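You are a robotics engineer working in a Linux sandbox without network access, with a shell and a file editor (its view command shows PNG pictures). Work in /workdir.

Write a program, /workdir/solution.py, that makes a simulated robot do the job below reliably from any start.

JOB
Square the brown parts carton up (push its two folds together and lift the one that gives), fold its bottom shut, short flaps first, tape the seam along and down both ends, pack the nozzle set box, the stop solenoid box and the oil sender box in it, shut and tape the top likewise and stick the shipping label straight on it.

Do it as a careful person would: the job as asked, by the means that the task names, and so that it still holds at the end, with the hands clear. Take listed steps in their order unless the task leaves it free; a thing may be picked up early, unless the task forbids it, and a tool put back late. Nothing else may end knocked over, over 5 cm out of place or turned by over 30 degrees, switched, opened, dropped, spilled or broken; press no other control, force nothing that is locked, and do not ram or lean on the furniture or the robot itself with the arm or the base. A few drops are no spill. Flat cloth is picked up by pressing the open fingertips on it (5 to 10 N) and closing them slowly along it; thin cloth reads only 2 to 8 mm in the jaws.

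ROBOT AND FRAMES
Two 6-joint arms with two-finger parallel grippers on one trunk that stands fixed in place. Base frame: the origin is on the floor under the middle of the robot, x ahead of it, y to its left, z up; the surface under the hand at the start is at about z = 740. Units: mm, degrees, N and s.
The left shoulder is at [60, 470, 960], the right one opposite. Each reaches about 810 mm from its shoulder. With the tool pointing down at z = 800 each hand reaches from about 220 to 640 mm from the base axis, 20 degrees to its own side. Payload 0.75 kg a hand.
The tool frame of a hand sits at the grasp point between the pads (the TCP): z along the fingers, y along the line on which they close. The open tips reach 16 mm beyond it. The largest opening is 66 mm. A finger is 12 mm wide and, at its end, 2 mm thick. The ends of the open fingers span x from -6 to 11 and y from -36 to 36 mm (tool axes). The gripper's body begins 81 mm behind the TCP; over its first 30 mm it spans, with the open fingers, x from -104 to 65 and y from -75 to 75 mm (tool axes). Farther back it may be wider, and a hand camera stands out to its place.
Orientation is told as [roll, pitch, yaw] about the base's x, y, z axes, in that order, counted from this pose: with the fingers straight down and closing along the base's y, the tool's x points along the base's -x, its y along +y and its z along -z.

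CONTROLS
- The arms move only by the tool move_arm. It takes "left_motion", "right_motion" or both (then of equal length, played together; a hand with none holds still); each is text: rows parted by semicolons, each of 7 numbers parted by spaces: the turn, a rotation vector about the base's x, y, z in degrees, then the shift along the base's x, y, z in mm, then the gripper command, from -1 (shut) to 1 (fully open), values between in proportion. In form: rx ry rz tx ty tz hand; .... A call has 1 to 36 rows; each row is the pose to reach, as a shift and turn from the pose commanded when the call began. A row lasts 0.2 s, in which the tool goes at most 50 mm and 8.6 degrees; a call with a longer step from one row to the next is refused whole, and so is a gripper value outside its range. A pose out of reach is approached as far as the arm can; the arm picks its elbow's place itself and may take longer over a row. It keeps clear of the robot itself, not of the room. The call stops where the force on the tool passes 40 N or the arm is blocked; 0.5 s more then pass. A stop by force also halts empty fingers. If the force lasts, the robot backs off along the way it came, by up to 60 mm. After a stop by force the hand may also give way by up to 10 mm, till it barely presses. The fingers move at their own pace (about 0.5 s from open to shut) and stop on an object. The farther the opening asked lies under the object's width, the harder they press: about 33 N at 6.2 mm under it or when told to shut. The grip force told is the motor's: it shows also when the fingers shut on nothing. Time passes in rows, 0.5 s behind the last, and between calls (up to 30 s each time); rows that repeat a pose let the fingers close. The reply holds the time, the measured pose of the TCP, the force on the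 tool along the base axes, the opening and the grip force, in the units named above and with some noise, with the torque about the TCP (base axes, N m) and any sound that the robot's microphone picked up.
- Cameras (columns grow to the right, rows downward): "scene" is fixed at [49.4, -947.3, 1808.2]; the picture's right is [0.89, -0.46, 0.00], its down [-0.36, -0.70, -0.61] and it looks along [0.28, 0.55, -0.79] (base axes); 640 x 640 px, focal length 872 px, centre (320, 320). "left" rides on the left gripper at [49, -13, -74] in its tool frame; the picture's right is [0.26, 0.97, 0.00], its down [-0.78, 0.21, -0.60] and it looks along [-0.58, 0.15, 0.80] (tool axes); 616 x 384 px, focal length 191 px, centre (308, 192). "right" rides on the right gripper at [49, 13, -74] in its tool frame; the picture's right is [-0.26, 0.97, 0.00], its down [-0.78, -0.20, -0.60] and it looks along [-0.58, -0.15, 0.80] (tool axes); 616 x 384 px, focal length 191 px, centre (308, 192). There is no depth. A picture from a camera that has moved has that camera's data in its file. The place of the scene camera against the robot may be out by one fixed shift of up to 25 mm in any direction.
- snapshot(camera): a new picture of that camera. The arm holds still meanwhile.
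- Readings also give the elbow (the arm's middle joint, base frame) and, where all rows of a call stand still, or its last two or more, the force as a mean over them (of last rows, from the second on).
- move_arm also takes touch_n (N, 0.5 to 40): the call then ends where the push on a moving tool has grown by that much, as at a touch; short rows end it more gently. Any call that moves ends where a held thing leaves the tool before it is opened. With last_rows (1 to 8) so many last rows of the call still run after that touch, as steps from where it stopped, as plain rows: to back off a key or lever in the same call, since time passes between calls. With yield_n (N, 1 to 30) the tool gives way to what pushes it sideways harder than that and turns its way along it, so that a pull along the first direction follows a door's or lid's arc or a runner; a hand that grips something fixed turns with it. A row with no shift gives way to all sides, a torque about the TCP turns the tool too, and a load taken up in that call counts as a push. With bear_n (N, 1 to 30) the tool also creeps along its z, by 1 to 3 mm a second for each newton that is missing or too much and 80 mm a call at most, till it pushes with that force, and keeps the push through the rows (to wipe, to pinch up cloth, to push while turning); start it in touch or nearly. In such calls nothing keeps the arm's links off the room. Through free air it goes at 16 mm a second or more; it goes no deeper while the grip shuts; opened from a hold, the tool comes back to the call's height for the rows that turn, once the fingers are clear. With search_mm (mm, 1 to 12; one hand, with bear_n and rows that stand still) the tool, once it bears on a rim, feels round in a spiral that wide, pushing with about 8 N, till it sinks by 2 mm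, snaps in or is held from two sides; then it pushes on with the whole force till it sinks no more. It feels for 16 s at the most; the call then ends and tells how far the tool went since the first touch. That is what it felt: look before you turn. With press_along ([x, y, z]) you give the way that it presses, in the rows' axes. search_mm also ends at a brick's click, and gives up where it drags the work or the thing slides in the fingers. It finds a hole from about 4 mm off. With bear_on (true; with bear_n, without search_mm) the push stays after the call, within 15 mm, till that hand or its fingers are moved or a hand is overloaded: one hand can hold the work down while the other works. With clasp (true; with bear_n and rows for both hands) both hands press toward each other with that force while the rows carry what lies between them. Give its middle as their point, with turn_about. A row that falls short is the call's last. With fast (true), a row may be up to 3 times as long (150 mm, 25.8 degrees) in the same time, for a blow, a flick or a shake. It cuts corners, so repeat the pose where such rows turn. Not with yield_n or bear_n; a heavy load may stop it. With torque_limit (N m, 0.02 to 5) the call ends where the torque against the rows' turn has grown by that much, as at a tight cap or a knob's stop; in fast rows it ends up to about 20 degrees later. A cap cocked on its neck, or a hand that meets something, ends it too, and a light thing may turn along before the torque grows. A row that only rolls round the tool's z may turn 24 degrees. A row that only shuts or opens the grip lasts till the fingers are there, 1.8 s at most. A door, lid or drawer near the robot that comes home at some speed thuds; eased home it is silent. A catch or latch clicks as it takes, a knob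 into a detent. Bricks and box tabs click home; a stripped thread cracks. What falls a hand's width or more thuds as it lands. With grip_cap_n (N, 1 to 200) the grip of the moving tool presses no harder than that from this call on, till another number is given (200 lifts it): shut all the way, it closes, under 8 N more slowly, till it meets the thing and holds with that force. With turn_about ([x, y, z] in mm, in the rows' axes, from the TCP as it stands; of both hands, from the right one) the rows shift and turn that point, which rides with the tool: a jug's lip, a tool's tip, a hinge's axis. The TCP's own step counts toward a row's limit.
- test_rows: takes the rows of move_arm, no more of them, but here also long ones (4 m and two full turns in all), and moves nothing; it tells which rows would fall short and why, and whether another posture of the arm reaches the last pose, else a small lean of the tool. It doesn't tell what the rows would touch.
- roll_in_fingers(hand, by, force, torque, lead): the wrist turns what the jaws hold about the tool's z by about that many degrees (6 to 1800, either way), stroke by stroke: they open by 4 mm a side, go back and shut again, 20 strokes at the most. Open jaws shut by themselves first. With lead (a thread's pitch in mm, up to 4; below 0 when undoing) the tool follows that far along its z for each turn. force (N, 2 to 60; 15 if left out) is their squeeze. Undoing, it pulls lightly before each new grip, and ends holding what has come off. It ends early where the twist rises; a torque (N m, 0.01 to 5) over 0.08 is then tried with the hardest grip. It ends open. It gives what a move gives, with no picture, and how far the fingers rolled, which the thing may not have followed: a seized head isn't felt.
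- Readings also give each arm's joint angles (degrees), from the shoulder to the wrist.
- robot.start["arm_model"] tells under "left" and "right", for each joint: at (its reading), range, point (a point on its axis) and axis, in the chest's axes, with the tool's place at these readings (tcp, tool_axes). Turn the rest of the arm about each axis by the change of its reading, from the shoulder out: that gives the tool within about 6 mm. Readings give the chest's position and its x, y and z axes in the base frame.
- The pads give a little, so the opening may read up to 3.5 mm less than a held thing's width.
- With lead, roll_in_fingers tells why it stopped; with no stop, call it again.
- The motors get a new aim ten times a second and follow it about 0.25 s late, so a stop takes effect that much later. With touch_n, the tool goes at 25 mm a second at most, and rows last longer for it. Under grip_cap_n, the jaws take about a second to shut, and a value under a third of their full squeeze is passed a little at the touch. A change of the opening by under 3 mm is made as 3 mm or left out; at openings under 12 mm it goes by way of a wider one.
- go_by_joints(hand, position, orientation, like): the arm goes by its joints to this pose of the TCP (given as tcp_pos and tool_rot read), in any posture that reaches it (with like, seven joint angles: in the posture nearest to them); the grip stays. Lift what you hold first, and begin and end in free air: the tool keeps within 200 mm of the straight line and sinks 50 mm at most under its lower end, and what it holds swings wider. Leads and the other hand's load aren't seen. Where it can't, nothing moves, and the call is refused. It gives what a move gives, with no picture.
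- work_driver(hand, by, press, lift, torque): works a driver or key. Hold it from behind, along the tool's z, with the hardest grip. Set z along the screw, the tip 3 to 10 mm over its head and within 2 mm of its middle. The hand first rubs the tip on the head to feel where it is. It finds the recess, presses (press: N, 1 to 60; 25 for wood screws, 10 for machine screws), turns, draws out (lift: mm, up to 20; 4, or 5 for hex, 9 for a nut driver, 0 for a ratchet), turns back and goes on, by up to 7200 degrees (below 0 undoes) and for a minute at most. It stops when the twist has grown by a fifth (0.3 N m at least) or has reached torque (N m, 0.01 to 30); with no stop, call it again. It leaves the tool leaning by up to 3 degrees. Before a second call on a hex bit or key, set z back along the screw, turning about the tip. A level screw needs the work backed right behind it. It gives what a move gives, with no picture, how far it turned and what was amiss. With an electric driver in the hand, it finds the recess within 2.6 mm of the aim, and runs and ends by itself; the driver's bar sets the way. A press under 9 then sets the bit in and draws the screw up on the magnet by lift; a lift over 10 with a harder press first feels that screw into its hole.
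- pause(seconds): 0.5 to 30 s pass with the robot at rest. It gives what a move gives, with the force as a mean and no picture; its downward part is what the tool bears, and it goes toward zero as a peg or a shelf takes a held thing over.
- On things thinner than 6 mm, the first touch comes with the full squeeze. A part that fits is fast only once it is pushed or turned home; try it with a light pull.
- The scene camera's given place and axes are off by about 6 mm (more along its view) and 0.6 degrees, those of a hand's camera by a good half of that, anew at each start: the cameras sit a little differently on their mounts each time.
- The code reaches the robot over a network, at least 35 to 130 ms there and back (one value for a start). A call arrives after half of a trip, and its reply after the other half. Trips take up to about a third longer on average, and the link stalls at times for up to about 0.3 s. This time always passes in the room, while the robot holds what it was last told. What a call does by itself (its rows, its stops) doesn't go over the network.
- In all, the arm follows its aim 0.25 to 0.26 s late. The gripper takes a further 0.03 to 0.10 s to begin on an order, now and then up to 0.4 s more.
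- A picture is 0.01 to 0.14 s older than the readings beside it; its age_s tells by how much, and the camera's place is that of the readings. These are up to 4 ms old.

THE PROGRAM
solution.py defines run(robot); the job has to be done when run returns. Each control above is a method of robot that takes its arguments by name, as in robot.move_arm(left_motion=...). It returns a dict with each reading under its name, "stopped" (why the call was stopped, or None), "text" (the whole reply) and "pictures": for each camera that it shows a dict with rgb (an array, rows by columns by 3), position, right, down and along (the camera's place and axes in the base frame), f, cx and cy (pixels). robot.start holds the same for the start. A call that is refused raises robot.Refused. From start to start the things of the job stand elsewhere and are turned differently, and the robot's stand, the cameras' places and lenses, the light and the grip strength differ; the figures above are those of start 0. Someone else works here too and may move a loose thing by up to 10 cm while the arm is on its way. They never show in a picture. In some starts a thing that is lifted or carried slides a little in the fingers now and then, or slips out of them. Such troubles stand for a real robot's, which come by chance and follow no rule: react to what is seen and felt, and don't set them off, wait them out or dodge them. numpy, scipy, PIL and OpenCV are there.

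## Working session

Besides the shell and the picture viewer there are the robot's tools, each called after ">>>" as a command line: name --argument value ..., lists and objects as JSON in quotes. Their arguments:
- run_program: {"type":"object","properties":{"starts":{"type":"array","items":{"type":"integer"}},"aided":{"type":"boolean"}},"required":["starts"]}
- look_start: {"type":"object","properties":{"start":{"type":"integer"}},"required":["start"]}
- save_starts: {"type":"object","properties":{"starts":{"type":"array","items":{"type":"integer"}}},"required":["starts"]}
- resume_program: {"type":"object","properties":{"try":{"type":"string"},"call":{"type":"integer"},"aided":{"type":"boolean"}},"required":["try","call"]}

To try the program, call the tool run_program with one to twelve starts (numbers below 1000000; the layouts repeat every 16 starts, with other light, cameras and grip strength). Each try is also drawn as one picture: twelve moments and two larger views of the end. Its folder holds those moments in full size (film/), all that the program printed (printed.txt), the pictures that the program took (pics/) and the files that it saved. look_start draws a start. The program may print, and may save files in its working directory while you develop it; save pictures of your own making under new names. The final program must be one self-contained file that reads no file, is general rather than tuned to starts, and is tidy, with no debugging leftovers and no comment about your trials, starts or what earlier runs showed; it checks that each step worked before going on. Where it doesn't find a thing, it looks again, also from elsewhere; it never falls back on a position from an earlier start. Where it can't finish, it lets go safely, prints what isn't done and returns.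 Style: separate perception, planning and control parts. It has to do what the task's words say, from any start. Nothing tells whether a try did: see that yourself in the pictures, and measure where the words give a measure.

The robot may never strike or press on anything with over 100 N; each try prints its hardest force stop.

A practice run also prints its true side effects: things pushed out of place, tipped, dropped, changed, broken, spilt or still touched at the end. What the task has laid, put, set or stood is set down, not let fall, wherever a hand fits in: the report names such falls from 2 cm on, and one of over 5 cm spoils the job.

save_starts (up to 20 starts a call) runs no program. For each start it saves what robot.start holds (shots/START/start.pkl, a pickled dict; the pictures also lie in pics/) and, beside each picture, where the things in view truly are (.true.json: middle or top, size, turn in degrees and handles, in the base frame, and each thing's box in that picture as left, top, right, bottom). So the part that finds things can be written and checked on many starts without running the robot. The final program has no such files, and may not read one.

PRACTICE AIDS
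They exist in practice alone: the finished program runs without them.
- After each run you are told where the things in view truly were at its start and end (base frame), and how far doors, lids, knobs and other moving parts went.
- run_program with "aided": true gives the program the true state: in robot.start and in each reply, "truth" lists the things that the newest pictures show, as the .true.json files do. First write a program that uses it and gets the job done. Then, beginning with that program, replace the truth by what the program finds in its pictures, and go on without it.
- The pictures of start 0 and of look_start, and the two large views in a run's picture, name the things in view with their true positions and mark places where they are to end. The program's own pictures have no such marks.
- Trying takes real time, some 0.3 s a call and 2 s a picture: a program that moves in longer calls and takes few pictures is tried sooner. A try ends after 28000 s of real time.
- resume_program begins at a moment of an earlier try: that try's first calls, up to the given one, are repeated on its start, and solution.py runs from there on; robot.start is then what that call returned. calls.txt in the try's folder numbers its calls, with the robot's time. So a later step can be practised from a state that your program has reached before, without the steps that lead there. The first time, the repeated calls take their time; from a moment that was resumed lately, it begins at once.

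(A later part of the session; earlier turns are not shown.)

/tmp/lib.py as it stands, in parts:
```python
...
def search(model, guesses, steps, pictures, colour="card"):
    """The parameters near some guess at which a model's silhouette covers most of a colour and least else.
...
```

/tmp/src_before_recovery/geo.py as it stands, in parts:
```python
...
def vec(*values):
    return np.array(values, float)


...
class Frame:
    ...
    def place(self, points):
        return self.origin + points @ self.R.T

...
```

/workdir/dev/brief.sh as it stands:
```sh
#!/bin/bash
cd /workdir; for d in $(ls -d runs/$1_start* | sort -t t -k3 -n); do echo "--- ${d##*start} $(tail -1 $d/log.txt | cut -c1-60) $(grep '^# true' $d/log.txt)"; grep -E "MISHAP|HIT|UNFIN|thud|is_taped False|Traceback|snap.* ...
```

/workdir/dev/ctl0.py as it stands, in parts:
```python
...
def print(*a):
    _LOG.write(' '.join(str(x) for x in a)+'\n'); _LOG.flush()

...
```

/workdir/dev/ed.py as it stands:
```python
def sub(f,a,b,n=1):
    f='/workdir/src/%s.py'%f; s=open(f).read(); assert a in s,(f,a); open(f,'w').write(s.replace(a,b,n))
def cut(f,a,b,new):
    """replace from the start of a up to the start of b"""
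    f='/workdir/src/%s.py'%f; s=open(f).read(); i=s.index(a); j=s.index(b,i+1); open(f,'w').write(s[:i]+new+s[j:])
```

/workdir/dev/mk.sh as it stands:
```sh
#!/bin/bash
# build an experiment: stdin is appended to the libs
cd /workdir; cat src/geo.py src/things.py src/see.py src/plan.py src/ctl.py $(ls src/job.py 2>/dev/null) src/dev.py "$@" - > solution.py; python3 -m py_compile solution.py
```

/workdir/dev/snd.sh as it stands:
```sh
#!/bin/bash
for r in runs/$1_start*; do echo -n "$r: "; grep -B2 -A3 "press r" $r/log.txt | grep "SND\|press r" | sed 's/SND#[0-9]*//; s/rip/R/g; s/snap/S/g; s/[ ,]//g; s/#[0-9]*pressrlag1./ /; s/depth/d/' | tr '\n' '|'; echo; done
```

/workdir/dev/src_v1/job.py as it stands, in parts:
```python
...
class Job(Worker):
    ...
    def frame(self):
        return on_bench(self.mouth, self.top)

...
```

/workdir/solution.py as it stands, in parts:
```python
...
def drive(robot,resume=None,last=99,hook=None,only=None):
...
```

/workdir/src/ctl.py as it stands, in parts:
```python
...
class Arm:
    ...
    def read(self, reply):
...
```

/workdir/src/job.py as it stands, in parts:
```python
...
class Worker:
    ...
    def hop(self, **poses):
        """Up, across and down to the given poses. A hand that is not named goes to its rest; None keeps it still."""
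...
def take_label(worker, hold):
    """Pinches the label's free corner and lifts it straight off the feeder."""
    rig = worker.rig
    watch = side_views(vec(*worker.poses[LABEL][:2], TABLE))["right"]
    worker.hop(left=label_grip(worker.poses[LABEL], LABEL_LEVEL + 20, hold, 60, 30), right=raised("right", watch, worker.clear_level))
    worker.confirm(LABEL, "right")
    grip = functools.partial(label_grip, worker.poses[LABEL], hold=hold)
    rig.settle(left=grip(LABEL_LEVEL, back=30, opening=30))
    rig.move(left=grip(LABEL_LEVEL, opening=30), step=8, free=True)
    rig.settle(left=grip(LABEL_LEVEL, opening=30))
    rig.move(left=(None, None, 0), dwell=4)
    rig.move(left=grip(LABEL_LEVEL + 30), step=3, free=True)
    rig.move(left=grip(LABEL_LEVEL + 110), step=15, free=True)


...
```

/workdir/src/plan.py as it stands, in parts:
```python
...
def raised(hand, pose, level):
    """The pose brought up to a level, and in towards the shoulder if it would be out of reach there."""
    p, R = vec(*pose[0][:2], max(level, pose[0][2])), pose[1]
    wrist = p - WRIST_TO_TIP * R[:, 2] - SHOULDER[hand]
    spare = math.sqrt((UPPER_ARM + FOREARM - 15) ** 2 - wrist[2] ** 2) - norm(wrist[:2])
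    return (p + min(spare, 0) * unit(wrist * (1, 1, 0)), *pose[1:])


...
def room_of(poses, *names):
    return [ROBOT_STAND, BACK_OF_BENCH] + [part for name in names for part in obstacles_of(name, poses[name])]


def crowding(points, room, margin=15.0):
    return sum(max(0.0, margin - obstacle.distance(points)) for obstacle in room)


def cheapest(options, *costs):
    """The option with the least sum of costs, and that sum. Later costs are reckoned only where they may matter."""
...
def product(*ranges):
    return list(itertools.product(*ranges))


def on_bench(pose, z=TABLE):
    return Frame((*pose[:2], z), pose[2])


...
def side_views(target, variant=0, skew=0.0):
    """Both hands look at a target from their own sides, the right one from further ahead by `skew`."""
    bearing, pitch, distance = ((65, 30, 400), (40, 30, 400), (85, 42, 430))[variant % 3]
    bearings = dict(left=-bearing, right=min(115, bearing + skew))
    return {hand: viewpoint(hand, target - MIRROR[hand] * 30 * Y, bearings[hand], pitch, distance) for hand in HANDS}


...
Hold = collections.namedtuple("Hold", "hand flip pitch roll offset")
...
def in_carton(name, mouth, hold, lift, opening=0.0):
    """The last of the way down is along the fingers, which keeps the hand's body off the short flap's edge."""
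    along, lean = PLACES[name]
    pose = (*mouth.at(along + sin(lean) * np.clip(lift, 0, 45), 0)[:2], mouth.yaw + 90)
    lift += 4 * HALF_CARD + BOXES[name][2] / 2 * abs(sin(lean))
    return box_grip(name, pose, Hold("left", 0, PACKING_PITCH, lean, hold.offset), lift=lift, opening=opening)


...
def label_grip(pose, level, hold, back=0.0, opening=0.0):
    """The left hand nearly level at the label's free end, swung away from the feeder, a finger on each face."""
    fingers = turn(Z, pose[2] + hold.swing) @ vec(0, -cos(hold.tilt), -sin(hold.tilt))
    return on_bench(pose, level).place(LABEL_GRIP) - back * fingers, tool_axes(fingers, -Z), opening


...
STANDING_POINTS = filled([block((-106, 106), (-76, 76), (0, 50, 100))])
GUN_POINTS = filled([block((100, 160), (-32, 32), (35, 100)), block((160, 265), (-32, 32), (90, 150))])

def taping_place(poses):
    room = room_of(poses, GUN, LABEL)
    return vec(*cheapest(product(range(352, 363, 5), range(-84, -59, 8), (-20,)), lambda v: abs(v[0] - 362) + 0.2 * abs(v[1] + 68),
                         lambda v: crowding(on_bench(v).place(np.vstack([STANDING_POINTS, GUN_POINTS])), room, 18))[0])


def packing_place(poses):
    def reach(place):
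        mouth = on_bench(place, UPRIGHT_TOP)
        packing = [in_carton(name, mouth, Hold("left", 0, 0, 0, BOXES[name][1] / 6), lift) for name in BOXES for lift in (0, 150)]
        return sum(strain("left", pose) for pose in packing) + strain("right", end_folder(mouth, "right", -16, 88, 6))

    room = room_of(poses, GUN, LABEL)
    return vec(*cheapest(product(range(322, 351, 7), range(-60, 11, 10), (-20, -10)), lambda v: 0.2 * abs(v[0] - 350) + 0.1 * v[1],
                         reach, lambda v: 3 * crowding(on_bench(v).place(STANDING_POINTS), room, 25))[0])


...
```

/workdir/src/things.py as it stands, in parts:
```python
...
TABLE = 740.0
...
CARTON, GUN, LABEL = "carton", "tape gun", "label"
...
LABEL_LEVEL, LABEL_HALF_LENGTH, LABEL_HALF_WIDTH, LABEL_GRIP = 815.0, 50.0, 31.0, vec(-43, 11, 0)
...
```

>>> run_program --starts '[117,118,119,121,125,126]' --aided true

```text
start 117: the program ran to its end; ended at 863 s after 532 calls; force stops 0; side effects: none; picture: runs/159_start117/film.png
truly, at the start (base frame, mm): brown parts carton middle [382.0, -45.0, 742.0], turned -88.0 degrees; nozzle set box middle [345.0, 104.0, 756.0], turned -179.0 degrees; brown parts carton inside top [338.0, -47.0, 813.0], turned -88.0 degrees; stop solenoid box middle [615.0, 76.0, 762.0], turned -102.0 degrees; oil sender box middle [303.0, 340.0, 760.0], turned 41.0 degrees; shipping label middle [485.0, 244.0, 815.0], turned -80.0 degrees; label feeder middle [517.0, 250.0, 777.0], turned -80.0 degrees; brown parts carton back bottom flap middle [301.0, -188.0, 751.0], turned to 0.0 degrees (shut 90.0, open 0.0); brown parts carton back wall middle [388.0, -185.0, 751.0], turned to 178.0 degrees (shut 90.0, open 0.0); brown parts carton front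 bottom flap middle [296.0, -48.0, 742.0], turned to 0.0 degrees (shut 90.0, open 0.0); brown parts carton right bottom flap middle [306.0, -218.0, 744.0], turned to -0.0 degrees (shut 90.0, open 0.0); brown parts carton left bottom flap middle [299.0, -18.0, 748.0], turned to 0.0 degrees (shut 90.0, open 0.0); brown parts carton right wall middle [389.0, -215.0, 744.0], turned to 2.0 degrees (shut 90.0, open 0.0); brown parts carton left wall middle [381.0, -15.0, 748.0], turned to 2.0 degrees (shut 90.0, open 0.0); brown parts carton back top flap middle [474.0, -182.0, 751.0], turned to 0.0 degrees (shut 90.0, open 0.0); brown parts carton front top flap middle [469.0, -42.0, 742.0], turned to 0.0 degrees (shut 90.0, open 0.0)
truly, at the end (base frame, mm): brown parts carton middle [383.0, -1.0, 792.0], turned -15.0 degrees; shipping label middle [371.0, -35.0, 845.0], turned -106.0 degrees; blue tape gun middle [472.0, -392.0, 769.0], turned -4.0 degrees; label feeder middle [517.0, 250.0, 777.0], turned -80.0 degrees; brown parts carton back top flap middle [351.0, -104.0, 843.0], turned to 90.0 degrees (shut 90.0, open 0.0); brown parts carton back wall middle [341.0, -139.0, 792.0], turned to 88.8 degrees (shut 90.0, open 0.0); brown parts carton right top flap middle [426.0, -87.0, 839.0], turned to 90.0 degrees (shut 90.0, open 0.0); brown parts carton front top flap middle [373.0, -35.0, 843.0], turned to 90.3 degrees (shut 90.0, open 0.0); brown parts carton right wall middle [460.0, -97.0, 792.0], turned to 91.2 degrees (shut 90.0, open 0.0)
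truly, parts that move: brown parts carton back bottom flap turns from 90 (shut) to 0 (open) degrees: 0 at the start, 0 to 90.6 on the way, 90.1 at the end; brown parts carton back wall turns from 90 (shut) to 0 (open) degrees: 178 at the start, 45 to 178 on the way, 88.8 at the end; brown parts carton front bottom flap turns from 90 (shut) to 0 (open) degrees: 0 at the start, 0 to 90.7 on the way, 90.1 at the end; brown parts carton right bottom flap turns from 90 (shut) to 0 (open) degrees: -0 at the start, -0 to 172 on the way, 89.8 at the end; brown parts carton left bottom flap turns from 90 (shut) to 0 (open) degrees: 0 at the start, 0 to 172 on the way, 89.8 at the end; brown parts carton right wall turns from 90 (shut) to 0 (open) degrees: 2 at the start, 2 to 135 on the way, 91.2 at the end; brown parts carton left wall turns from 90 (shut) to 0 (open) degrees: 2 at the start, 2 to 135 on the way, 91.2 at the end; brown parts carton back top flap turns from 90 (shut) to 0 (open) degrees: 0 at the start, -114.6 to 90.3 on the way, 90 at the end

start 118: the program ran to its end; ended at 922 s after 522 calls; force stops 0; side effects: none; picture: runs/159_start118/film.png
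truly, at the start (base frame, mm): brown parts carton middle [398.0, -123.0, 742.0], turned -105.0 degrees; nozzle set box middle [276.0, 141.0, 756.0], turned 88.0 degrees; brown parts carton inside top [355.0, -111.0, 813.0], turned -105.0 degrees; stop solenoid box middle [433.0, 67.0, 762.0], turned 175.0 degrees; oil sender box middle [362.0, 153.0, 760.0], turned -84.0 degrees; shipping label middle [473.0, 214.0, 815.0], turned -125.0 degrees; brown parts carton left wall middle [405.0, -94.0, 748.0], turned to 2.0 degrees (shut 90.0, open 0.0); brown parts carton back wall middle [361.0, -258.0, 751.0], turned to 178.0 degrees (shut 90.0, open 0.0); brown parts carton left bottom flap middle [326.0, -73.0, 748.0], turned to 0.0 degrees (shut 90.0, open 0.0); brown parts carton front bottom flap middle [314.0, -101.0, 742.0], turned to 0.0 degrees (shut 90.0, open 0.0); brown parts carton left top flap middle [485.0, -115.0, 748.0], turned to 0.0 degrees (shut 90.0, open 0.0); brown parts carton front top flap middle [481.0, -145.0, 742.0], turned to 0.0 degrees (shut 90.0, open 0.0); brown parts carton back bottom flap middle [278.0, -236.0, 751.0], turned to 0.0 degrees (shut 90.0, open 0.0); brown parts carton back top flap middle [445.0, -281.0, 751.0], turned to 0.0 degrees (shut 90.0, open 0.0); brown parts carton right wall middle [353.0, -287.0, 744.0], turned to 2.0 degrees (shut 90.0, open 0.0); label feeder middle [500.0, 195.0, 777.0], turned -125.0 degrees
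truly, at the end (base frame, mm): brown parts carton middle [378.0, 0.0, 792.0], turned -20.0 degrees; shipping label middle [367.0, -33.0, 845.0], turned -111.0 degrees; blue tape gun middle [466.0, -502.0, 769.0], turned -19.0 degrees; brown parts carton back top flap middle [344.0, -103.0, 843.0], turned to 90.0 degrees (shut 90.0, open 0.0); label feeder middle [500.0, 195.0, 777.0], turned -125.0 degrees; brown parts carton back wall middle [332.0, -136.0, 792.0], turned to 91.4 degrees (shut 90.0, open 0.0); brown parts carton right top flap middle [417.0, -91.0, 839.0], turned to 90.0 degrees (shut 90.0, open 0.0); brown parts carton left top flap middle [293.0, -45.0, 839.0], turned to 90.0 degrees (shut 90.0, open 0.0); brown parts carton right wall middle [451.0, -103.0, 792.0], turned to 88.6 degrees (shut 90.0, open 0.0); brown parts carton front top flap middle [366.0, -34.0, 843.0], turned to 90.3 degrees (shut 90.0, open 0.0); brown parts carton left wall middle [259.0, -34.0, 792.0], turned to 88.6 degrees (shut 90.0, open 0.0)
truly, parts that move: brown parts carton left wall turns from 90 (shut) to 0 (open) degrees: 2 at the start, 2 to 135 on the way, 88.6 at the end; brown parts carton back wall turns from 90 (shut) to 0 (open) degrees: 178 at the start, 45 to 178 on the way, 91.4 at the end; brown parts carton left bottom flap turns from 90 (shut) to 0 (open) degrees: 0 at the start, 0 to 172 on the way, 89.7 at the end; brown parts carton front bottom flap turns from 90 (shut) to 0 (open) degrees: 0 at the start, 0 to 90.6 on the way, 90.1 at the end; brown parts carton left top flap turns from 90 (shut) to 0 (open) degrees: 0 at the start, 0 to 133.6 on the way, 90 at the end; brown parts carton front top flap turns from 90 (shut) to 0 (open)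 degrees: 0 at the start, -113.6 to 90.4 on the way, 90.3 at the end; brown parts carton back bottom flap turns from 90 (shut) to 0 (open) degrees: 0 at the start, 0 to 90.6 on the way, 90 at the end; brown parts carton back top flap turns from 90 (shut) to 0 (open) degrees: 0 at the start, -115 to 90.3 on the way, 90 at the end

start 119: the program ran to its end; ended at 1022 s after 593 calls; force stops 0; side effects: none; picture: runs/159_start119/film.png
truly, at the start (base frame, mm): brown parts carton middle [354.0, -90.0, 742.0], turned -110.0 degrees; nozzle set box middle [349.0, 327.0, 756.0], turned -24.0 degrees; brown parts carton inside top [312.0, -75.0, 813.0], turned -110.0 degrees; stop solenoid box middle [309.0, 153.0, 762.0], turned -165.0 degrees; oil sender box middle [450.0, 103.0, 760.0], turned -131.0 degrees; shipping label middle [478.0, 259.0, 815.0], turned -107.0 degrees; brown parts carton left wall middle [365.0, -62.0, 748.0], turned to 2.0 degrees (shut 90.0, open 0.0); brown parts carton left bottom flap middle [287.0, -34.0, 748.0], turned to 0.0 degrees (shut 90.0, open 0.0); label feeder middle [510.0, 249.0, 777.0], turned -107.0 degrees; brown parts carton front bottom flap middle [273.0, -61.0, 742.0], turned to 0.0 degrees (shut 90.0, open 0.0); brown parts carton left top flap middle [442.0, -89.0, 748.0], turned to 0.0 degrees (shut 90.0, open 0.0); brown parts carton front top flap middle [436.0, -119.0, 742.0], turned to 0.0 degrees (shut 90.0, open 0.0); brown parts carton back wall middle [307.0, -222.0, 751.0], turned to 178.0 degrees (shut 90.0, open 0.0); brown parts carton back bottom flap middle [226.0, -193.0, 751.0], turned to 0.0 degrees (shut 90.0, open 0.0); brown parts carton back top flap middle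 [389.0, -251.0, 751.0], turned to 0.0 degrees (shut 90.0, open 0.0); brown parts carton right wall middle [297.0, -250.0, 744.0], turned to 2.0 degrees (shut 90.0, open 0.0)
truly, at the end (base frame, mm): brown parts carton middle [380.0, -3.0, 792.0], turned -20.0 degrees; shipping label middle [372.0, -39.0, 845.0], turned -110.0 degrees; blue tape gun middle [450.0, -388.0, 769.0], turned 21.0 degrees; label feeder middle [510.0, 249.0, 777.0], turned -107.0 degrees; brown parts carton back top flap middle [347.0, -106.0, 843.0], turned to 90.0 degrees (shut 90.0, open 0.0); brown parts carton back wall middle [335.0, -140.0, 792.0], turned to 91.9 degrees (shut 90.0, open 0.0); brown parts carton right top flap middle [419.0, -96.0, 839.0], turned to 90.0 degrees (shut 90.0, open 0.0); brown parts carton left top flap middle [296.0, -48.0, 839.0], turned to 90.0 degrees (shut 90.0, open 0.0); brown parts carton right wall middle [453.0, -107.0, 792.0], turned to 88.1 degrees (shut 90.0, open 0.0); brown parts carton front top flap middle [368.0, -37.0, 843.0], turned to 90.3 degrees (shut 90.0, open 0.0); brown parts carton left wall middle [262.0, -36.0, 792.0], turned to 88.1 degrees (shut 90.0, open 0.0)
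truly, parts that move: brown parts carton left wall turns from 90 (shut) to 0 (open) degrees: 2 at the start, 2 to 135 on the way, 88.1 at the end; brown parts carton left bottom flap turns from 90 (shut) to 0 (open) degrees: 0 at the start, 0 to 172 on the way, 89.7 at the end; brown parts carton front bottom flap turns from 90 (shut) to 0 (open) degrees: 0 at the start, 0 to 90.6 on the way, 90.1 at the end; brown parts carton left top flap turns from 90 (shut) to 0 (open) degrees: 0 at the start, 0 to 131.9 on the way, 90 at the end; brown parts carton front top flap turns from 90 (shut) to 0 (open) degrees: 0 at the start, -113.2 to 90.7 on the way, 90.3 at the end; brown parts carton back wall turns from 90 (shut) to 0 (open) degrees: 178 at the start, 45 to 178 on the way, 91.9 at the end; brown parts carton back bottom flap turns from 90 (shut) to 0 (open) degrees: 0 at the start, 0 to 90.6 on the way, 90 at the end; brown parts carton back top flap turns from 90 (shut) to 0 (open) degrees: 0 at the start, -114.9 to 90.3 on the way, 90 at the end

start 121: the program ran to its end; ended at 861 s after 496 calls; force stops 0; side effects: none; picture: runs/159_start121/film.png
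truly, at the start (base frame, mm): brown parts carton middle [313.0, -139.0, 742.0], turned -71.0 degrees; nozzle set box middle [322.0, 168.0, 756.0], turned -15.0 degrees; brown parts carton inside top [271.0, -153.0, 813.0], turned -71.0 degrees; stop solenoid box middle [381.0, 261.0, 762.0], turned -81.0 degrees; oil sender box middle [416.0, 75.0, 760.0], turned -97.0 degrees; shipping label middle [530.0, 179.0, 815.0], turned -70.0 degrees; brown parts carton left wall middle [304.0, -110.0, 748.0], turned to 2.0 degrees (shut 90.0, open 0.0); brown parts carton left bottom flap middle [226.0, -137.0, 748.0], turned to 0.0 degrees (shut 90.0, open 0.0); brown parts carton back wall middle [359.0, -271.0, 751.0], turned to 178.0 degrees (shut 90.0, open 0.0); brown parts carton front bottom flap middle [232.0, -167.0, 742.0], turned to 0.0 degrees (shut 90.0, open 0.0); brown parts carton left top flap middle [381.0, -84.0, 748.0], turned to 0.0 degrees (shut 90.0, open 0.0); brown parts carton front top flap middle [395.0, -111.0, 742.0], turned to 0.0 degrees (shut 90.0, open 0.0); brown parts carton back bottom flap middle [277.0, -299.0, 751.0], turned to 0.0 degrees (shut 90.0, open 0.0); brown parts carton back top flap middle [440.0, -243.0, 751.0], turned to 0.0 degrees (shut 90.0, open 0.0); label feeder middle [561.0, 190.0, 777.0], turned -70.0 degrees
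truly, at the end (base frame, mm): brown parts carton middle [387.0, 0.0, 792.0], turned -21.0 degrees; shipping label middle [374.0, -38.0, 845.0], turned -111.0 degrees; blue tape gun middle [495.0, -489.0, 769.0], turned -16.0 degrees; brown parts carton back top flap middle [353.0, -103.0, 843.0], turned to 89.9 degrees (shut 90.0, open 0.0); brown parts carton back wall middle [340.0, -136.0, 792.0], turned to 92.5 degrees (shut 90.0, open 0.0); brown parts carton right top flap middle [425.0, -94.0, 839.0], turned to 90.0 degrees (shut 90.0, open 0.0); label feeder middle [561.0, 190.0, 777.0], turned -70.0 degrees; brown parts carton left top flap middle [303.0, -43.0, 839.0], turned to 90.0 degrees (shut 90.0, open 0.0); brown parts carton right wall middle [459.0, -105.0, 792.0], turned to 87.5 degrees (shut 90.0, open 0.0); brown parts carton front top flap middle [374.0, -33.0, 843.0], turned to 90.3 degrees (shut 90.0, open 0.0); brown parts carton left wall middle [269.0, -31.0, 792.0], turned to 87.5 degrees (shut 90.0, open 0.0)
truly, parts that move: brown parts carton left wall turns from 90 (shut) to 0 (open) degrees: 2 at the start, 2 to 135 on the way, 87.5 at the end; brown parts carton left bottom flap turns from 90 (shut) to 0 (open) degrees: 0 at the start, 0 to 172 on the way, 89.7 at the end; brown parts carton back wall turns from 90 (shut) to 0 (open) degrees: 178 at the start, 45 to 178 on the way, 92.5 at the end; brown parts carton front bottom flap turns from 90 (shut) to 0 (open) degrees: 0 at the start, -1.2 to 90.5 on the way, 90.1 at the end; brown parts carton left top flap turns from 90 (shut) to 0 (open) degrees: 0 at the start, 0 to 130.8 on the way, 90 at the end; brown parts carton front top flap turns from 90 (shut) to 0 (open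) degrees: 0 at the start, -112.6 to 90.7 on the way, 90.3 at the end; brown parts carton back bottom flap turns from 90 (shut) to 0 (open) degrees: 0 at the start, -1.3 to 90.5 on the way, 90 at the end; brown parts carton back top flap turns from 90 (shut) to 0 (open) degrees: 0 at the start, -116.8 to 90.3 on the way, 89.9 at the end

start 125: the program ran to its end; ended at 950 s after 586 calls; force stops 0; side effects: none; picture: runs/159_start125/film.png
truly, at the start (base frame, mm): brown parts carton middle [337.0, -33.0, 742.0], turned -20.0 degrees; nozzle set box middle [323.0, 403.0, 756.0], turned 137.0 degrees; brown parts carton inside top [322.0, -75.0, 813.0], turned -20.0 degrees; stop solenoid box middle [543.0, 161.0, 762.0], turned -83.0 degrees; oil sender box middle [401.0, 122.0, 760.0], turned 15.0 degrees; shipping label middle [382.0, 253.0, 815.0], turned -98.0 degrees; label feeder middle [414.0, 249.0, 777.0], turned -98.0 degrees; brown parts carton left wall middle [309.0, -23.0, 748.0], turned to 2.0 degrees (shut 90.0, open 0.0); brown parts carton left bottom flap middle [281.0, -100.0, 748.0], turned to 0.0 degrees (shut 90.0, open 0.0); brown parts carton front bottom flap middle [307.0, -114.0, 742.0], turned to 0.0 degrees (shut 90.0, open 0.0); brown parts carton left top flap middle [338.0, 55.0, 748.0], turned to 0.0 degrees (shut 90.0, open 0.0); brown parts carton front top flap middle [367.0, 48.0, 742.0], turned to 0.0 degrees (shut 90.0, open 0.0); brown parts carton back wall middle [469.0, -82.0, 751.0], turned to 178.0 degrees (shut 90.0, open 0.0); brown parts carton back bottom flap middle [439.0, -163.0, 751.0], turned to 0.0 degrees (shut 90.0, open 0.0); brown parts carton back top flap middle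 [499.0, -1.0, 751.0], turned to 0.0 degrees (shut 90.0, open 0.0); blue tape gun middle [431.0, -341.0, 769.0], turned -10.0 degrees
truly, at the end (base frame, mm): brown parts carton middle [388.0, -5.0, 792.0], turned -23.0 degrees; shipping label middle [375.0, -42.0, 845.0], turned -113.0 degrees; label feeder middle [414.0, 249.0, 777.0], turned -98.0 degrees; blue tape gun middle [431.0, -340.0, 769.0], turned -10.0 degrees; brown parts carton back top flap middle [351.0, -106.0, 843.0], turned to 90.0 degrees (shut 90.0, open 0.0); brown parts carton back wall middle [336.0, -139.0, 792.0], turned to 92.4 degrees (shut 90.0, open 0.0); brown parts carton right top flap middle [423.0, -100.0, 839.0], turned to 90.0 degrees (shut 90.0, open 0.0); brown parts carton left top flap middle [302.0, -45.0, 839.0], turned to 90.0 degrees (shut 90.0, open 0.0); brown parts carton right wall middle [456.0, -113.0, 792.0], turned to 87.6 degrees (shut 90.0, open 0.0); brown parts carton front top flap middle [374.0, -38.0, 843.0], turned to 90.4 degrees (shut 90.0, open 0.0); brown parts carton left wall middle [269.0, -32.0, 792.0], turned to 87.6 degrees (shut 90.0, open 0.0)
truly, parts that move: brown parts carton left wall turns from 90 (shut) to 0 (open) degrees: 2 at the start, 2 to 135 on the way, 87.6 at the end; brown parts carton left bottom flap turns from 90 (shut) to 0 (open) degrees: 0 at the start, 0 to 172 on the way, 89.7 at the end; brown parts carton front bottom flap turns from 90 (shut) to 0 (open) degrees: 0 at the start, 0 to 90.5 on the way, 90 at the end; brown parts carton left top flap turns from 90 (shut) to 0 (open) degrees: 0 at the start, 0 to 134.4 on the way, 90 at the end; brown parts carton front top flap turns from 90 (shut) to 0 (open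) degrees: 0 at the start, -111.6 to 90.4 on the way, 90.4 at the end; brown parts carton back wall turns from 90 (shut) to 0 (open) degrees: 178 at the start, 45 to 178 on the way, 92.4 at the end; brown parts carton back bottom flap turns from 90 (shut) to 0 (open) degrees: 0 at the start, 0 to 90.5 on the way, 90 at the end; brown parts carton back top flap turns from 90 (shut) to 0 (open) degrees: 0 at the start, -115.7 to 90.3 on the way, 90 at the end

start 126: the program ran to its end; ended at 1109 s after 653 calls; force stops 0; side effects: none; picture: runs/159_start126/film.png
truly, at the start (base frame, mm): brown parts carton middle [485.0, -197.0, 742.0], turned -71.0 degrees; nozzle set box middle [360.0, -23.0, 756.0], turned -163.0 degrees; brown parts carton inside top [443.0, -212.0, 813.0], turned -71.0 degrees; stop solenoid box middle [532.0, 26.0, 762.0], turned -20.0 degrees; oil sender box middle [333.0, 110.0, 760.0], turned -141.0 degrees; shipping label middle [432.0, 165.0, 815.0], turned -108.0 degrees; label feeder middle [463.0, 155.0, 777.0], turned -108.0 degrees; brown parts carton back bottom flap middle [450.0, -358.0, 751.0], turned to 0.0 degrees (shut 90.0, open 0.0); brown parts carton front bottom flap middle [404.0, -226.0, 742.0], turned to 0.0 degrees (shut 90.0, open 0.0); brown parts carton left bottom flap middle [397.0, -196.0, 748.0], turned to 0.0 degrees (shut 90.0, open 0.0); brown parts carton right bottom flap middle [464.0, -385.0, 744.0], turned to -0.0 degrees (shut 90.0, open 0.0); brown parts carton back wall middle [532.0, -329.0, 751.0], turned to 178.0 degrees (shut 90.0, open 0.0); brown parts carton left wall middle [475.0, -169.0, 748.0], turned to 2.0 degrees (shut 90.0, open 0.0); brown parts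 carton right wall middle [542.0, -358.0, 744.0], turned to 2.0 degrees (shut 90.0, open 0.0); brown parts carton back top flap middle [613.0, -300.0, 751.0], turned to 0.0 degrees (shut 90.0, open 0.0); brown parts carton left top flap middle [553.0, -141.0, 748.0], turned to 0.0 degrees (shut 90.0, open 0.0)
truly, at the end (base frame, mm): brown parts carton middle [382.0, -2.0, 792.0], turned -21.0 degrees; shipping label middle [375.0, -35.0, 845.0], turned -111.0 degrees; label feeder middle [463.0, 155.0, 777.0], turned -108.0 degrees; brown parts carton back top flap middle [349.0, -105.0, 843.0], turned to 89.9 degrees (shut 90.0, open 0.0); brown parts carton back wall middle [337.0, -138.0, 792.0], turned to 92.3 degrees (shut 90.0, open 0.0); blue tape gun middle [488.0, -546.0, 769.0], turned 17.0 degrees; brown parts carton right top flap middle [421.0, -95.0, 839.0], turned to 90.0 degrees (shut 90.0, open 0.0); brown parts carton right wall middle [455.0, -106.0, 792.0], turned to 87.7 degrees (shut 90.0, open 0.0); brown parts carton front top flap middle [370.0, -36.0, 843.0], turned to 90.3 degrees (shut 90.0, open 0.0); brown parts carton back bottom flap middle [349.0, -105.0, 742.0], turned to 90.0 degrees (shut 90.0, open 0.0)
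truly, parts that move: brown parts carton back bottom flap turns from 90 (shut) to 0 (open) degrees: 0 at the start, -1.5 to 90.5 on the way, 90 at the end; brown parts carton front bottom flap turns from 90 (shut) to 0 (open) degrees: 0 at the start, -1.5 to 90.6 on the way, 90.1 at the end; brown parts carton left bottom flap turns from 90 (shut) to 0 (open) degrees: 0 at the start, 0 to 172 on the way, 89.7 at the end; brown parts carton right bottom flap turns from 90 (shut) to 0 (open) degrees: -0 at the start, -0 to 172 on the way, 89.7 at the end; brown parts carton back wall turns from 90 (shut) to 0 (open) degrees: 178 at the start, 45 to 178 on the way, 92.3 at the end; brown parts carton left wall turns from 90 (shut) to 0 (open) degrees: 2 at the start, 2 to 135 on the way, 87.7 at the end; brown parts carton right wall turns from 90 (shut) to 0 (open) degrees: 2 at the start, 2 to 135 on the way, 87.7 at the end; brown parts carton back top flap turns from 90 (shut) to 0 (open) degrees: 0 at the start, -113.8 to 90.3 on the way, 89.9 at the end
```

```bash
cd /workdir; dev/brief.sh 159; dev/snd.sh 159
```

```text
--- 117 == ck17 @532 t=863.3 END # true -2,35,0 y0 t0
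  MISHAP#48 a hand has run into something < move_box:1957 lift_box:1936
  HIT#49 stopped in row 18 (left hand): the arm was blocked; the commanded pose is now the measured one l p578,86,787 F2,-1,-2 q29,62,41,25,64,-67
  MISHAP#49 a hand has run into something < hop:1777 rise:1769
  HIT#50 stopped in row 5 (left hand): the arm was blocked; the commanded pose is now the measured one l p563,95,776 F-8,4,-2 q29,62,42,24,67,-66
--- 118 == ck17 @522 t=922.3 END # true -7,34,0 y-1 t0
  STOP#367 stopped in row 9 (right hand): the held thing left the tool; the comma []
--- 119 == ck17 @593 t=1022.1 END # true -2,36,0 y-1 t0
  MISHAP#116 the fold doesn't give < square_carton:2132 crack_open:2095
--- 121 == ck17 @496 t=860.7 END # true 1,33,0 y-0 t0
--- 125 == ck17 @586 t=949.9 END # true 2,26,0 y-1 t0
  MISHAP#30 the left hand doesn't hold what it should < take_box:1922 check_grip:1786
--- 126 == ck17 @653 t=1109.4 END # true 3,37,0 y-1 t0
  MISHAP#331 the left hand doesn't hold what it should < lower_into_carton:2458 check_grip:1786
  MISHAP#331 the left hand doesn't hold what it should < return_box:1941 check_grip:1786
  MISHAP#357 the left hand doesn't hold what it should < take_box:1922 check_grip:1786
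  MISHAP#419 the left hand doesn't hold what it should < lower_into_carton:2461 check_grip:1786
  MISHAP#419 the left hand doesn't hold what it should < return_box:1941 check_grip:1786
  STOP#498 stopped in row 6 (right hand): the held thing left the tool; the comma []
  MISHAP#499 the right hand doesn't hold what it should < take_gun:2327 check_grip:1786
  MISHAP#499 the right hand doesn't hold what it should < lay_gun:2001 check_grip:1786
runs/159_start117: R|R| d19F9|R|S|R|R| d23F8|R|S|
runs/159_start118: R|R| d18F10|R|S|R|R| d17F10|S|
runs/159_start119: R|R| d18F10|R| d19F10|RS|R|R| d19F10|R|S|
runs/159_start121: R|R| d14F9|R|S|RR|R| d10F10|R|S|
runs/159_start125: R|R| d10F10|R|S|R|R| d10F9|R|S|
runs/159_start126: R|R| d24F10|R|S|R|R| d20F9|RS|
```

```bash
cd /workdir && sed -n '/== ck1 /,/== ck2/p' runs/159_start117/log.txt | cut -c1-200 | head -24; sed -n '/^def lifting_step/,/^def hand_points/p' src/plan.py; sed -n '/^def carrying_places/,/^def parking_cost/p' src/plan.py; sed -n '/^def grip_cost/,/^def carrying_places/p' src/plan.py
```

```text
== ck1 @20 t=12.4 square_carton
#20 plan_carry nozzle 347,106,0 to 340,240,0
#24 glance nozzle left 347,108,1 err 2,4,-0
#27 take_box nozzle l/0/0/0/0 w40
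#38 locate nozzle 339,237,0 err 2,0,0
#38 plan_carry stop 618,78,78 to 400,360,90
#42 glance stop left 619,77,78 err 4,1,-0
#48 take_box stop l/194/30/18/17 w56
  MISHAP#48 a hand has run into something < move_box:1957 lift_box:1936
  HIT#49 stopped in row 18 (left hand): the arm was blocked; the commanded pose is now the measured one l p578,86,787 F2,-1,-2 q29,62,41,25,64,-67
  MISHAP#49 a hand has run into something < hop:1777 rise:1769
  HIT#50 stopped in row 5 (left hand): the arm was blocked; the commanded pose is now the measured one l p563,95,776 F-8,4,-2 q29,62,42,24,67,-66
  IKWARN#50 left [ 29.  69.  41.  27.  62. -73.] 20
  STOP#51 stopped in row 5 (left hand): the force on the tool changed by as much []
#60 locate stop 564,101,87 err 3,-1,-0
#60 plan_carry stop 564,101,87 to 550,120,90
#64 glance stop left 563,103,87 err 2,1,0
#70 take_box stop l/0/-15/-9/0 w52
#81 locate stop 548,119,89 err 3,0,-1
#86 glance carton left right 386,-43,-88 err 4,2,-0
#97 locate carton 387,-67,-89 err 1,2,-0
#102 glance carton left right 388,-68,-89 err 2,1,-0
#121 see_tube 390,-81,-89,88 true 389,-84,0 b0 f0 l0 r-0 w87
== ck2 @121 t=163.8 stand_upturned
def lifting_step(hand, pose):
    """The farther out a load is, the more slowly the shoulder can raise it."""
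    return float(np.interp(norm((pose[0] - SHOULDER[hand])[:2]), (570, 650), (25, 4)))


def strain(hand, pose):
    """Zero for a pose that the arm takes with ease; grows towards and beyond its limits."""
    q = easy_joints(hand, *pose[:2])
    beyond = np.maximum(JOINT_RANGE[:, 0] + 12 - q, q - JOINT_RANGE[:, 1] + 12).clip(0).sum()
    reach = reach_left(hand, *pose[:2])
    return max(0.0, 25 - reach, 25 - 3 * reach) + 2 * beyond + max(0.0, 15 - abs(q[4]))


def hand_points(pose):
def carrying_places(name, start, end, hold):
    """Poses of a box from start to end, turning the way that the wrist can."""
    joints = [inverse_kinematics(hold.hand, *box_grip(name, pose, hold._replace(roll=0))[:2]) for pose in (start, end)]
    twist = np.diff([MIRROR[hold.hand] * (q[0] - q[5]) for q in joints])[0]
    change = vec(*(end - start)[:2], twist + wrap(end[2] - start[2] - twist))
    return [start + change * share for share in np.linspace(0, 1, 9)]


def plan_carry(name, start, room, spot_cost):
    """A hold and a spot for a box: what costs least of taking it, carrying it, setting it down and having it there.

    A box that the left hand can't get at is brought to it by the right one."""
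    def way_strain(hold, spot):
        places = carrying_places(name, start, vec(*spot), hold)
        return max(strain(hold.hand, box_grip(name, place, hold._replace(roll=0), lift=22)) for place in places)

    @functools.lru_cache(None)
    def cost_there(spot):
        tight = 4 * crowding(box_points(name, spot), room, 22)
        return tight + (100 if tight > 100 else spot_cost(spot) if hand == "left" else packing_hold(name, spot, room)[1])

    holds = {hand: holds_for(name, start, room, hand) for hand in HANDS}
    hand = min(HANDS, key=lambda hand: min(cost for _, cost in holds[hand]) + 25 * (hand == "right"))
    spots = product(range(280, 581, 30), range(-120, 361, 30), range(-180, 180, 45))
    (hold, _), spot = cheapest(product(holds[hand], spots),
                               lambda o: o[0][1] + 0.02 * norm(start[:2] - o[1][:2]) + 0.02 * abs(wrap(start[2] - o[1][2])),
                               lambda o: way_strain(o[0][0], o[1]),
                               lambda o: grip_cost(name, o[1], o[0][0]._replace(roll=0), room),
                               lambda o: cost_there(o[1]))[0]
    return hold, vec(*spot)


def carrying_way(name, start, end, hold, room):
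    """Hand poses from the lift to above the spot, as low as the room allows."""
    places = carrying_places(name, start, end, hold)
    for lift in (22, 65, 100, 205):
        way = [box_grip(name, place, hold._replace(roll=0), lift=lift, opening=0) for place in places]
        points = [box_points(name, place, lift) for place in places] + [hand_points(pose) for pose in way]
        if all(obstacle.distance(np.vstack(points)) > 8 for obstacle in room[2:]):
            break
    return [raised(hold.hand, pose, 0) for pose in way]


def parking_cost(name, space, room):
def grip_cost(name, pose, hold, room):
    grips = [box_grip(name, pose, hold, back) for back in (0, 40, 85)]
    cost = strain(hold.hand, grips[0]) + strain(hold.hand, grips[1]) / 2
    if cost > 90:
        return 4 * cost
    points = np.vstack([hand_points(grip) for grip in grips])
    return cost + 7 * crowding(points, room, 10) + 3 * max(0.0, TABLE + 4 - points[:, 2].min())


def holds_for(name, pose, room, hand):
    """For each way round, the best hold on a box, with its cost."""
    def skew(hold):
        twist = abs(wrap(hold.flip, 180))
        span = width / (cos(twist) * cos(hold.roll)) + 12 * sin(twist)
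        return 0.15 * abs(hold.pitch) + 0.7 * abs(hold.roll) + 0.2 * abs(hold.offset) + 0.5 * twist + 4 * max(0.0, span - 55)

    length, width = BOXES[name][1:3]
    leans = product((0, -14, 14, -27, 27), range(-45, 46, 15), ROLLS, (0, -length / 5, length / 5))
    return [cheapest([Hold(hand, flip + twist, *rest) for twist, *rest in leans], skew,
                     lambda hold: grip_cost(name, pose, hold, room)) for flip in (0, 180)]


def carrying_places(name, start, end, hold):
```

```bash
cd /workdir && cat src/{geo,things,see,plan,ctl,job}.py > /tmp/final.py && python3 - <<'EOF'
import ast,re,collections
src=open('/tmp/final.py').read(); t=ast.parse(src)
uses=collections.Counter()
for n in ast.walk(t):
    if isinstance(n,ast.Name) and isinstance(n.ctx,ast.Load): uses[n.id]+=1
    if isinstance(n,ast.Attribute) and isinstance(n.ctx,ast.Load): uses[n.attr]+=1
defs=[]
for n in ast.walk(t):
    if isinstance(n,(ast.FunctionDef,ast.ClassDef)): defs.append(n.name)
    if isinstance(n,ast.Name) and isinstance(n.ctx,ast.Store): defs.append(n.id)
    if isinstance(n,ast.Attribute) and isinstance(n.ctx,ast.Store): defs.append(n.attr)
    if isinstance(n,ast.Import): defs+= [a.asname or a.name for a in n.names]
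print('unused',sorted({d for d in defs if not uses[d]}))
for f in ast.walk(t):
    if isinstance(f,ast.FunctionDef):
        loads={n.id for n in ast.walk(f) if isinstance(n,ast.Name) and isinstance(n.ctx,ast.Load)}
        st={n.id for n in ast.walk(f) if isinstance(n,ast.Name) and isinstance(n.ctx,ast.Store)}|{a.arg for a in f.args.args}
        u=st-loads-{'_','self'}
        if u: print(f.name,u)
for i,l in enumerate(src.split('\n'),1):
    if len(l)>128: print(i,len(l),l[:70])
print([l for l in src.split('\n') if re.search(r'\b(print|open|truth|start \d|trial|runs?\b)',l)][:20])
EOF
grep -n "^# [A-Z]" /tmp/final.py | cut -c1-140
```

```text
unused ['_', 'run']
240 130 GUN_PLATE = np.array([(x, y, z) for x, y in ((-39, -34), (142, -52), (
1505 131     return vec(*cheapest(product(range(352, 363, 5), range(-84, -59, 8
1512 130         packing = [in_carton(name, mouth, Hold("left", 0, 0, 0, BOXES[
1516 131     return vec(*cheapest(product(range(322, 351, 7), range(-60, 11, 10
2504 134     worker.hop(left=label_grip(worker.poses[LABEL], LABEL_LEVEL + 20, 
['def finger_wedges(opening, root=19.3):', '    wedge = np.vstack([block((-2.3, 8.4), (0, 2), (-0.4,)), block((-11.4, 26.7), (0, root), (-70,))]) + Y * opening / 2', 'def finger_solids(opening):', '                        block((-18, 26), (-1, 42), (-80,))]) + Y * opening / 2', 'def arm_solids(hand, p, R, opening):', '    return links + [placed(solid, p, R) for solid in HAND_BODY + finger_solids(opening)]', '    """From the middle of the wall that lies underneath; x runs from the fold that stays to the one that lifts."""', '    """Placed like the flat carton, and opened to the angle v[3]."""', '    """The opened carton that lies on the table: its pose and the angle to which it is open."""', '    """Whether a colour is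 seen through the carton\'s open top, more vivid than card in the shade ever is."""', '        return picture.sample(vivid.astype(np.float32), picture.project(opening)).sum() * CELL ** 2', '    opening = mouth.place(level_grid((8 - HALF_LENGTH, HALF_LENGTH - 8), (8 - HALF_WIDTH, HALF_WIDTH - 8), 0))', '    """A raw picture, with each arm\'s joint readings and opening at that time."""', '        """`shots` must show the table in each camera, and the open fingers in the hands\' own."""', '            (p, R, opening), (position, axes) = poses[shot.camera], self.mounts[shot.camera]', '            solids += [placed(solid, p, R) for solid in finger_solids(opening)]', '    """The open right hand with its lower fingertip on the fold that gives, once that has risen to an angle."""', 'def tube_grip(carton, depth, rise=0.0, pitch=0.0, opening=FULL_OPENING):', '    return carton.at(15, depth - 122, 145 + rise), turn(carton.x, -pitch) @ tool_axes(carton.y, -Z), opening', 'def wall_grip(pose, lift, opening=0.0):']
14:# Geometry
96:# Arm model (poses are those of the point between the fingertips)
159:# Shapes. A solid is convex and given by its corners; a model maps parameters to (colour, solid) pairs.
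331:# Perception: pictures
334:# Ranges of hue (degrees) and saturation in white-balanced log-chroma, and of brightness against the table.
452:# Perception: fitting a model's outline to pictures
560:# Perception: finding things
770:# Perception: the cameras and their calibration
887:# Planning: reach and room
993:# Planning: looking
1003:# For each hand: the target's x and y, the bearing, the pitch and the distance.
1028:# Planning: squaring the carton
1139:# Planning: moving the boxes
1232:# Planning: flaps. `mouth` is the frame on top of the walls, its x along the seam and away from the robot.
1259:# Planning: the tape gun
1262:# Ways for the roller: along the seam, above the carton's top, and the gun's lean. They run through the card, since
1389:# Planning: turning the carton over, and packing it
1416:# The boxes lie side by side across the carton. For each: how far along it, and how far the hand leans to get there.
1445:# Planning: the label
1496:# Planning: where the standing carton is worked on
1527:# Control
1718:# The job: getting about and looking, which every step needs
1910:# The job: picking things up and setting them down
2056:# The job: squaring the carton up
2142:# The job: turning the carton
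2237:# The job: folding the flaps
2319:# The job: taping
2451:# The job: packing
2497:# The job: the label
2569:# The job, step by step
```

```bash
cd /workdir && python3 - <<'EOF'
exec(open('/workdir/dev/ed.py').read())
cut('plan','def taping_place(poses):','def packing_place(poses):','''def taping_place(poses):
    room, points = room_of(poses, GUN, LABEL), np.vstack([STANDING_POINTS, GUN_POINTS])
    return vec(*cheapest(product(range(352, 363, 5), range(-84, -59, 8), (-20,)),
                         lambda v: abs(v[0] - 362) + 0.2 * abs(v[1] + 68),
                         lambda v: crowding(on_bench(v).place(points), room, 18))[0])


''')
sub('plan','''        packing = [in_carton(name, mouth, Hold("left", 0, 0, 0, BOXES[name][1] / 6), lift) for name in BOXES for lift in (0, 150)]
''','''        packing = [in_carton(name, mouth, Hold("left", 0, 0, 0, BOXES[name][1] / 6), lift)
                   for name in BOXES for lift in (0, 150)]
''')
sub('plan','''    return vec(*cheapest(product(range(322, 351, 7), range(-60, 11, 10), (-20, -10)), lambda v: 0.2 * abs(v[0] - 350) + 0.1 * v[1],
                         reach, lambda v:''','''    return vec(*cheapest(product(range(322, 351, 7), range(-60, 11, 10), (-20, -10)),
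                         lambda v: 0.2 * abs(v[0] - 350) + 0.1 * v[1], reach,
                         lambda v:''')
sub('job','''    watch = side_views(vec(*worker.poses[LABEL][:2], TABLE))["right"]
    worker.hop(left=label_grip(worker.poses[LABEL], LABEL_LEVEL + 20, hold, 60, 30), right=raised("right", watch, worker.clear_level))
''','''    watch = raised("right", side_views(vec(*worker.poses[LABEL][:2], TABLE))["right"], worker.clear_level)
    worker.hop(left=label_grip(worker.poses[LABEL], LABEL_LEVEL + 20, hold, 60, 30), right=watch)
''')
s=open('src/geo.py').read()
if not s.startswith('"""'):
    open('src/geo.py','w').write('''"""Makes up the parts carton, packs its three boxes, tapes it shut and labels it.

In order: geometry and shapes; perception, which fits the shapes to pictures; planning, which turns what was found
into hand poses; control, which plays those on the arms; and the job, whose steps each look at their own result.
Units are mm, degrees and N, in the robot's base frame.
"""
'''+s)
EOF
sed -n 1,12p src/geo.py; sed -n '/^def slide_flat/,$p' src/job.py >/dev/null; sed -n 318,340p src/job.py; cat src/things.py | sed -n 1,100p
```

```text
"""Makes up the parts carton, packs its three boxes, tapes it shut and labels it.

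In order: geometry and shapes; perception, which fits the shapes to pictures; planning, which turns what was found
into hand poses; control, which plays those on the arms; and the job, whose steps each look at their own result.
Units are mm, degrees and N, in the robot's base frame.
"""
import collections
import contextlib
import functools
import itertools
import math
import re
        seen = worker.locate(GUN, find_gun_either_way)
        pose, side = seen[:3], seen[3]
        if side > 0 and near(pose, spot, 30, 22):
            return
        with worker.careful():
            if side > 0 and is_handy(pose, worker.room(GUN)):
                grab_gun(worker)
                lay_gun(worker, spot)
            else:
                hang_gun(worker, side)
                lay_hanging_gun(worker, spot)


def clear_space(worker, space):
    """Also moves the boxes that would be hard to get at once the carton stands beside them."""
    for name in sorted(BOXES, key=lambda name: -worker.poses[name][1]):
        pose, later = worker.poses[name], worker.room(name, worker.packing_place)
        if in_the_way(name, pose, space) or packing_hold(name, pose, later)[1] > 40:
            move_box(worker, name, parking_cost(name, space, later))
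    if in_the_way(GUN, worker.poses[GUN], space):
        move_gun(worker, gun_parking(worker.poses[GUN], space))




# ======================================================================================
# Shapes. A solid is convex and given by its corners; a model maps parameters to (colour, solid) pairs.
# ======================================================================================

TABLE = 740.0
HALF_LENGTH, HALF_WIDTH, HALF_HEIGHT, HALF_CARD, FLAP = 102.0, 71.75, 50.5, 1.75, 71.5
UPRIGHT_TOP = TABLE + 2 * (HALF_HEIGHT + HALF_CARD)
UPTURNED_TOP = UPRIGHT_TOP + FLAP - HALF_CARD
CARTON, GUN, LABEL = "carton", "tape gun", "label"
BOXES = {"nozzle set box": ("yellow", 105, 40, 32), "stop solenoid box": ("green", 85, 50, 45),
         "oil sender box": ("orange", 60, 40, 40)}
GUN_LEVEL, GUN_ROLLER, GUN_ROLL, GUN_GRIP = 769.0, vec(141.5, -52, 0), vec(37, 7, 0), vec(-40, -17.5, 0)
GUN_HANDLE_WIDTH, GUN_TAIL, GUN_NOSE = 24.0, -128.0, 150.0
LABEL_LEVEL, LABEL_HALF_LENGTH, LABEL_HALF_WIDTH, LABEL_GRIP = 815.0, 50.0, 31.0, vec(-43, 11, 0)


def block(xs, ys, zs):
    return np.array([(x, y, z) for x in xs for y in ys for z in zs], float)


def rod(a, b, radius, sides=8):
    axis = unit(b - a)
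    across = unit(np.cross(axis, X if abs(axis[0]) < 0.8 else Y))
    angles = np.linspace(0, 2 * np.pi, sides, endpoint=False)[:, None]
    ring = radius * (np.cos(angles) * across + np.sin(angles) * np.cross(axis, across))
    return np.vstack([a + ring, b + ring])


def placed(solid, origin, R):
    return origin + solid @ R.T


def on_table(parts, x, y, yaw, z=0.0):
    R = turn(Z, yaw)
    return [(colour, placed(solid, vec(x, y, z), R)) for colour, solid in parts]


def filled(solids):
    """Points spread through convex solids."""
    clouds = []
    for solid in solids:
        a, b = np.triu_indices(len(solid), 1)
        clouds += [solid] + [solid[a] + share * (solid[b] - solid[a]) for share in (0.25, 0.5, 0.75)]
    points = np.vstack(clouds)
    return points[np.unique(np.round(points / 8), axis=0, return_index=True)[1]]


def finger_wedges(opening, root=19.3):
    """The pointed ends of the fingers, in the tool's axes from the point between the fingertips."""
    wedge = np.vstack([block((-2.3, 8.4), (0, 2), (-0.4,)), block((-11.4, 26.7), (0, root), (-70,))]) + Y * opening / 2
    return [wedge, wedge * (1, -1, 1)]


def finger_solids(opening):
    finger = np.vstack([block((-5, 11), (-1, 4), (1,)), block((-14, 23), (-1, 28), (-48,)),
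                        block((-18, 26), (-1, 42), (-80,))]) + Y * opening / 2
    return [finger, finger * (1, -1, 1)]


HAND_BODY = [block((-35, 25), (-75, 75), (-135, -97)), block((0, 70), (-28, 28), (-150, -92)),
             block((-122, -30), (-25, 25), (-170, -118)), rod(vec(0, 0, -130), vec(0, 0, -230), 42)]


def arm_solids(hand, p, R, opening):
    q = inverse_kinematics(hand, p, R)
    swivel = turn(Z, MIRROR[hand] * q[0]) @ turn(Y, q[1])
    elbow = SHOULDER[hand] + swivel @ vec(sin(ELBOW_BEND), 0, cos(ELBOW_BEND)) * UPPER_ARM
    links = [rod(SHOULDER[hand] - 130 * Z, SHOULDER[hand] + 30 * Z, 75), rod(SHOULDER[hand], elbow, 50),
             rod(elbow - 45 * swivel[:, 1], elbow + 45 * swivel[:, 1], 65), rod(elbow, p - WRIST_TO_TIP * R[:, 2], 45)]
    return links + [placed(solid, p, R) for solid in HAND_BODY + finger_solids(opening)]


def box_model(name):
    colour, length, width, height = BOXES[name]
    parts = [(colour, block((-length / 2, length / 2), (-width / 2, width / 2), (0, height)))]
    return lambda v: on_table(parts, *v, TABLE)


GUN_PARTS = [("blue", block((-153, -23), (-30, -5), (-15, 15))),
             ("card", rod(GUN_ROLL - 24 * Z, GUN_ROLL + 24 * Z, 54.5, 20)),
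             ("card", np.array([(x, y, z) for x, y in ((85, 31), (84, 30), (130, -57)) for z in (-24, 24)], float))]

GUN_PLATE = np.array([(x, y, z) for x, y in ((-39, -34), (142, -52), (147, -45), (70, 26), (-39, 22)) for z in (-29, -26)], float)


def gun_model(v):
    return on_table(GUN_PARTS, *v, GUN_LEVEL)


def upturned_gun_model(v):
    """Fallen with its side plate on top, it rests on its roll and its handle."""
    over = turn(Y, -4) @ turn(X, 180)
    return on_table([(colour, placed(solid, 0, over)) for colour, solid in GUN_PARTS + [(None, GUN_PLATE)]], *v, GUN_LEVEL - 2)


def gun_in_hand(slip):
    """The gun's origin and axes in the tool's frame. It hangs with its handle against the camera's stalk."""
    axes = from_rotvec(slip[3:]) @ (turn(Y, -38) @ TOOL_DOWN).T
```

```bash
cd /workdir && python3 - <<'EOF'
exec(open('/workdir/dev/ed.py').read())
sub('things','''float))]

GUN_PLATE = np.array([(x, y, z) for x, y in ((-39, -34), (142, -52), (147, -45), (70, 26), (-39, 22)) for z in (-29, -26)], float)
''','''float))]
GUN_PLATE = np.array([(x, y, z) for x, y in ((-39, -34), (142, -52), (147, -45), (70, 26), (-39, 22))
                      for z in (-29, -26)], float)
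''')
EOF
dev/mk.sh <<'EOF'
def run(robot):
    drive(robot)
EOF
python3 -c "import ast;ast.parse(open('/workdir/solution.py').read())"
```

```text
(no output)
```

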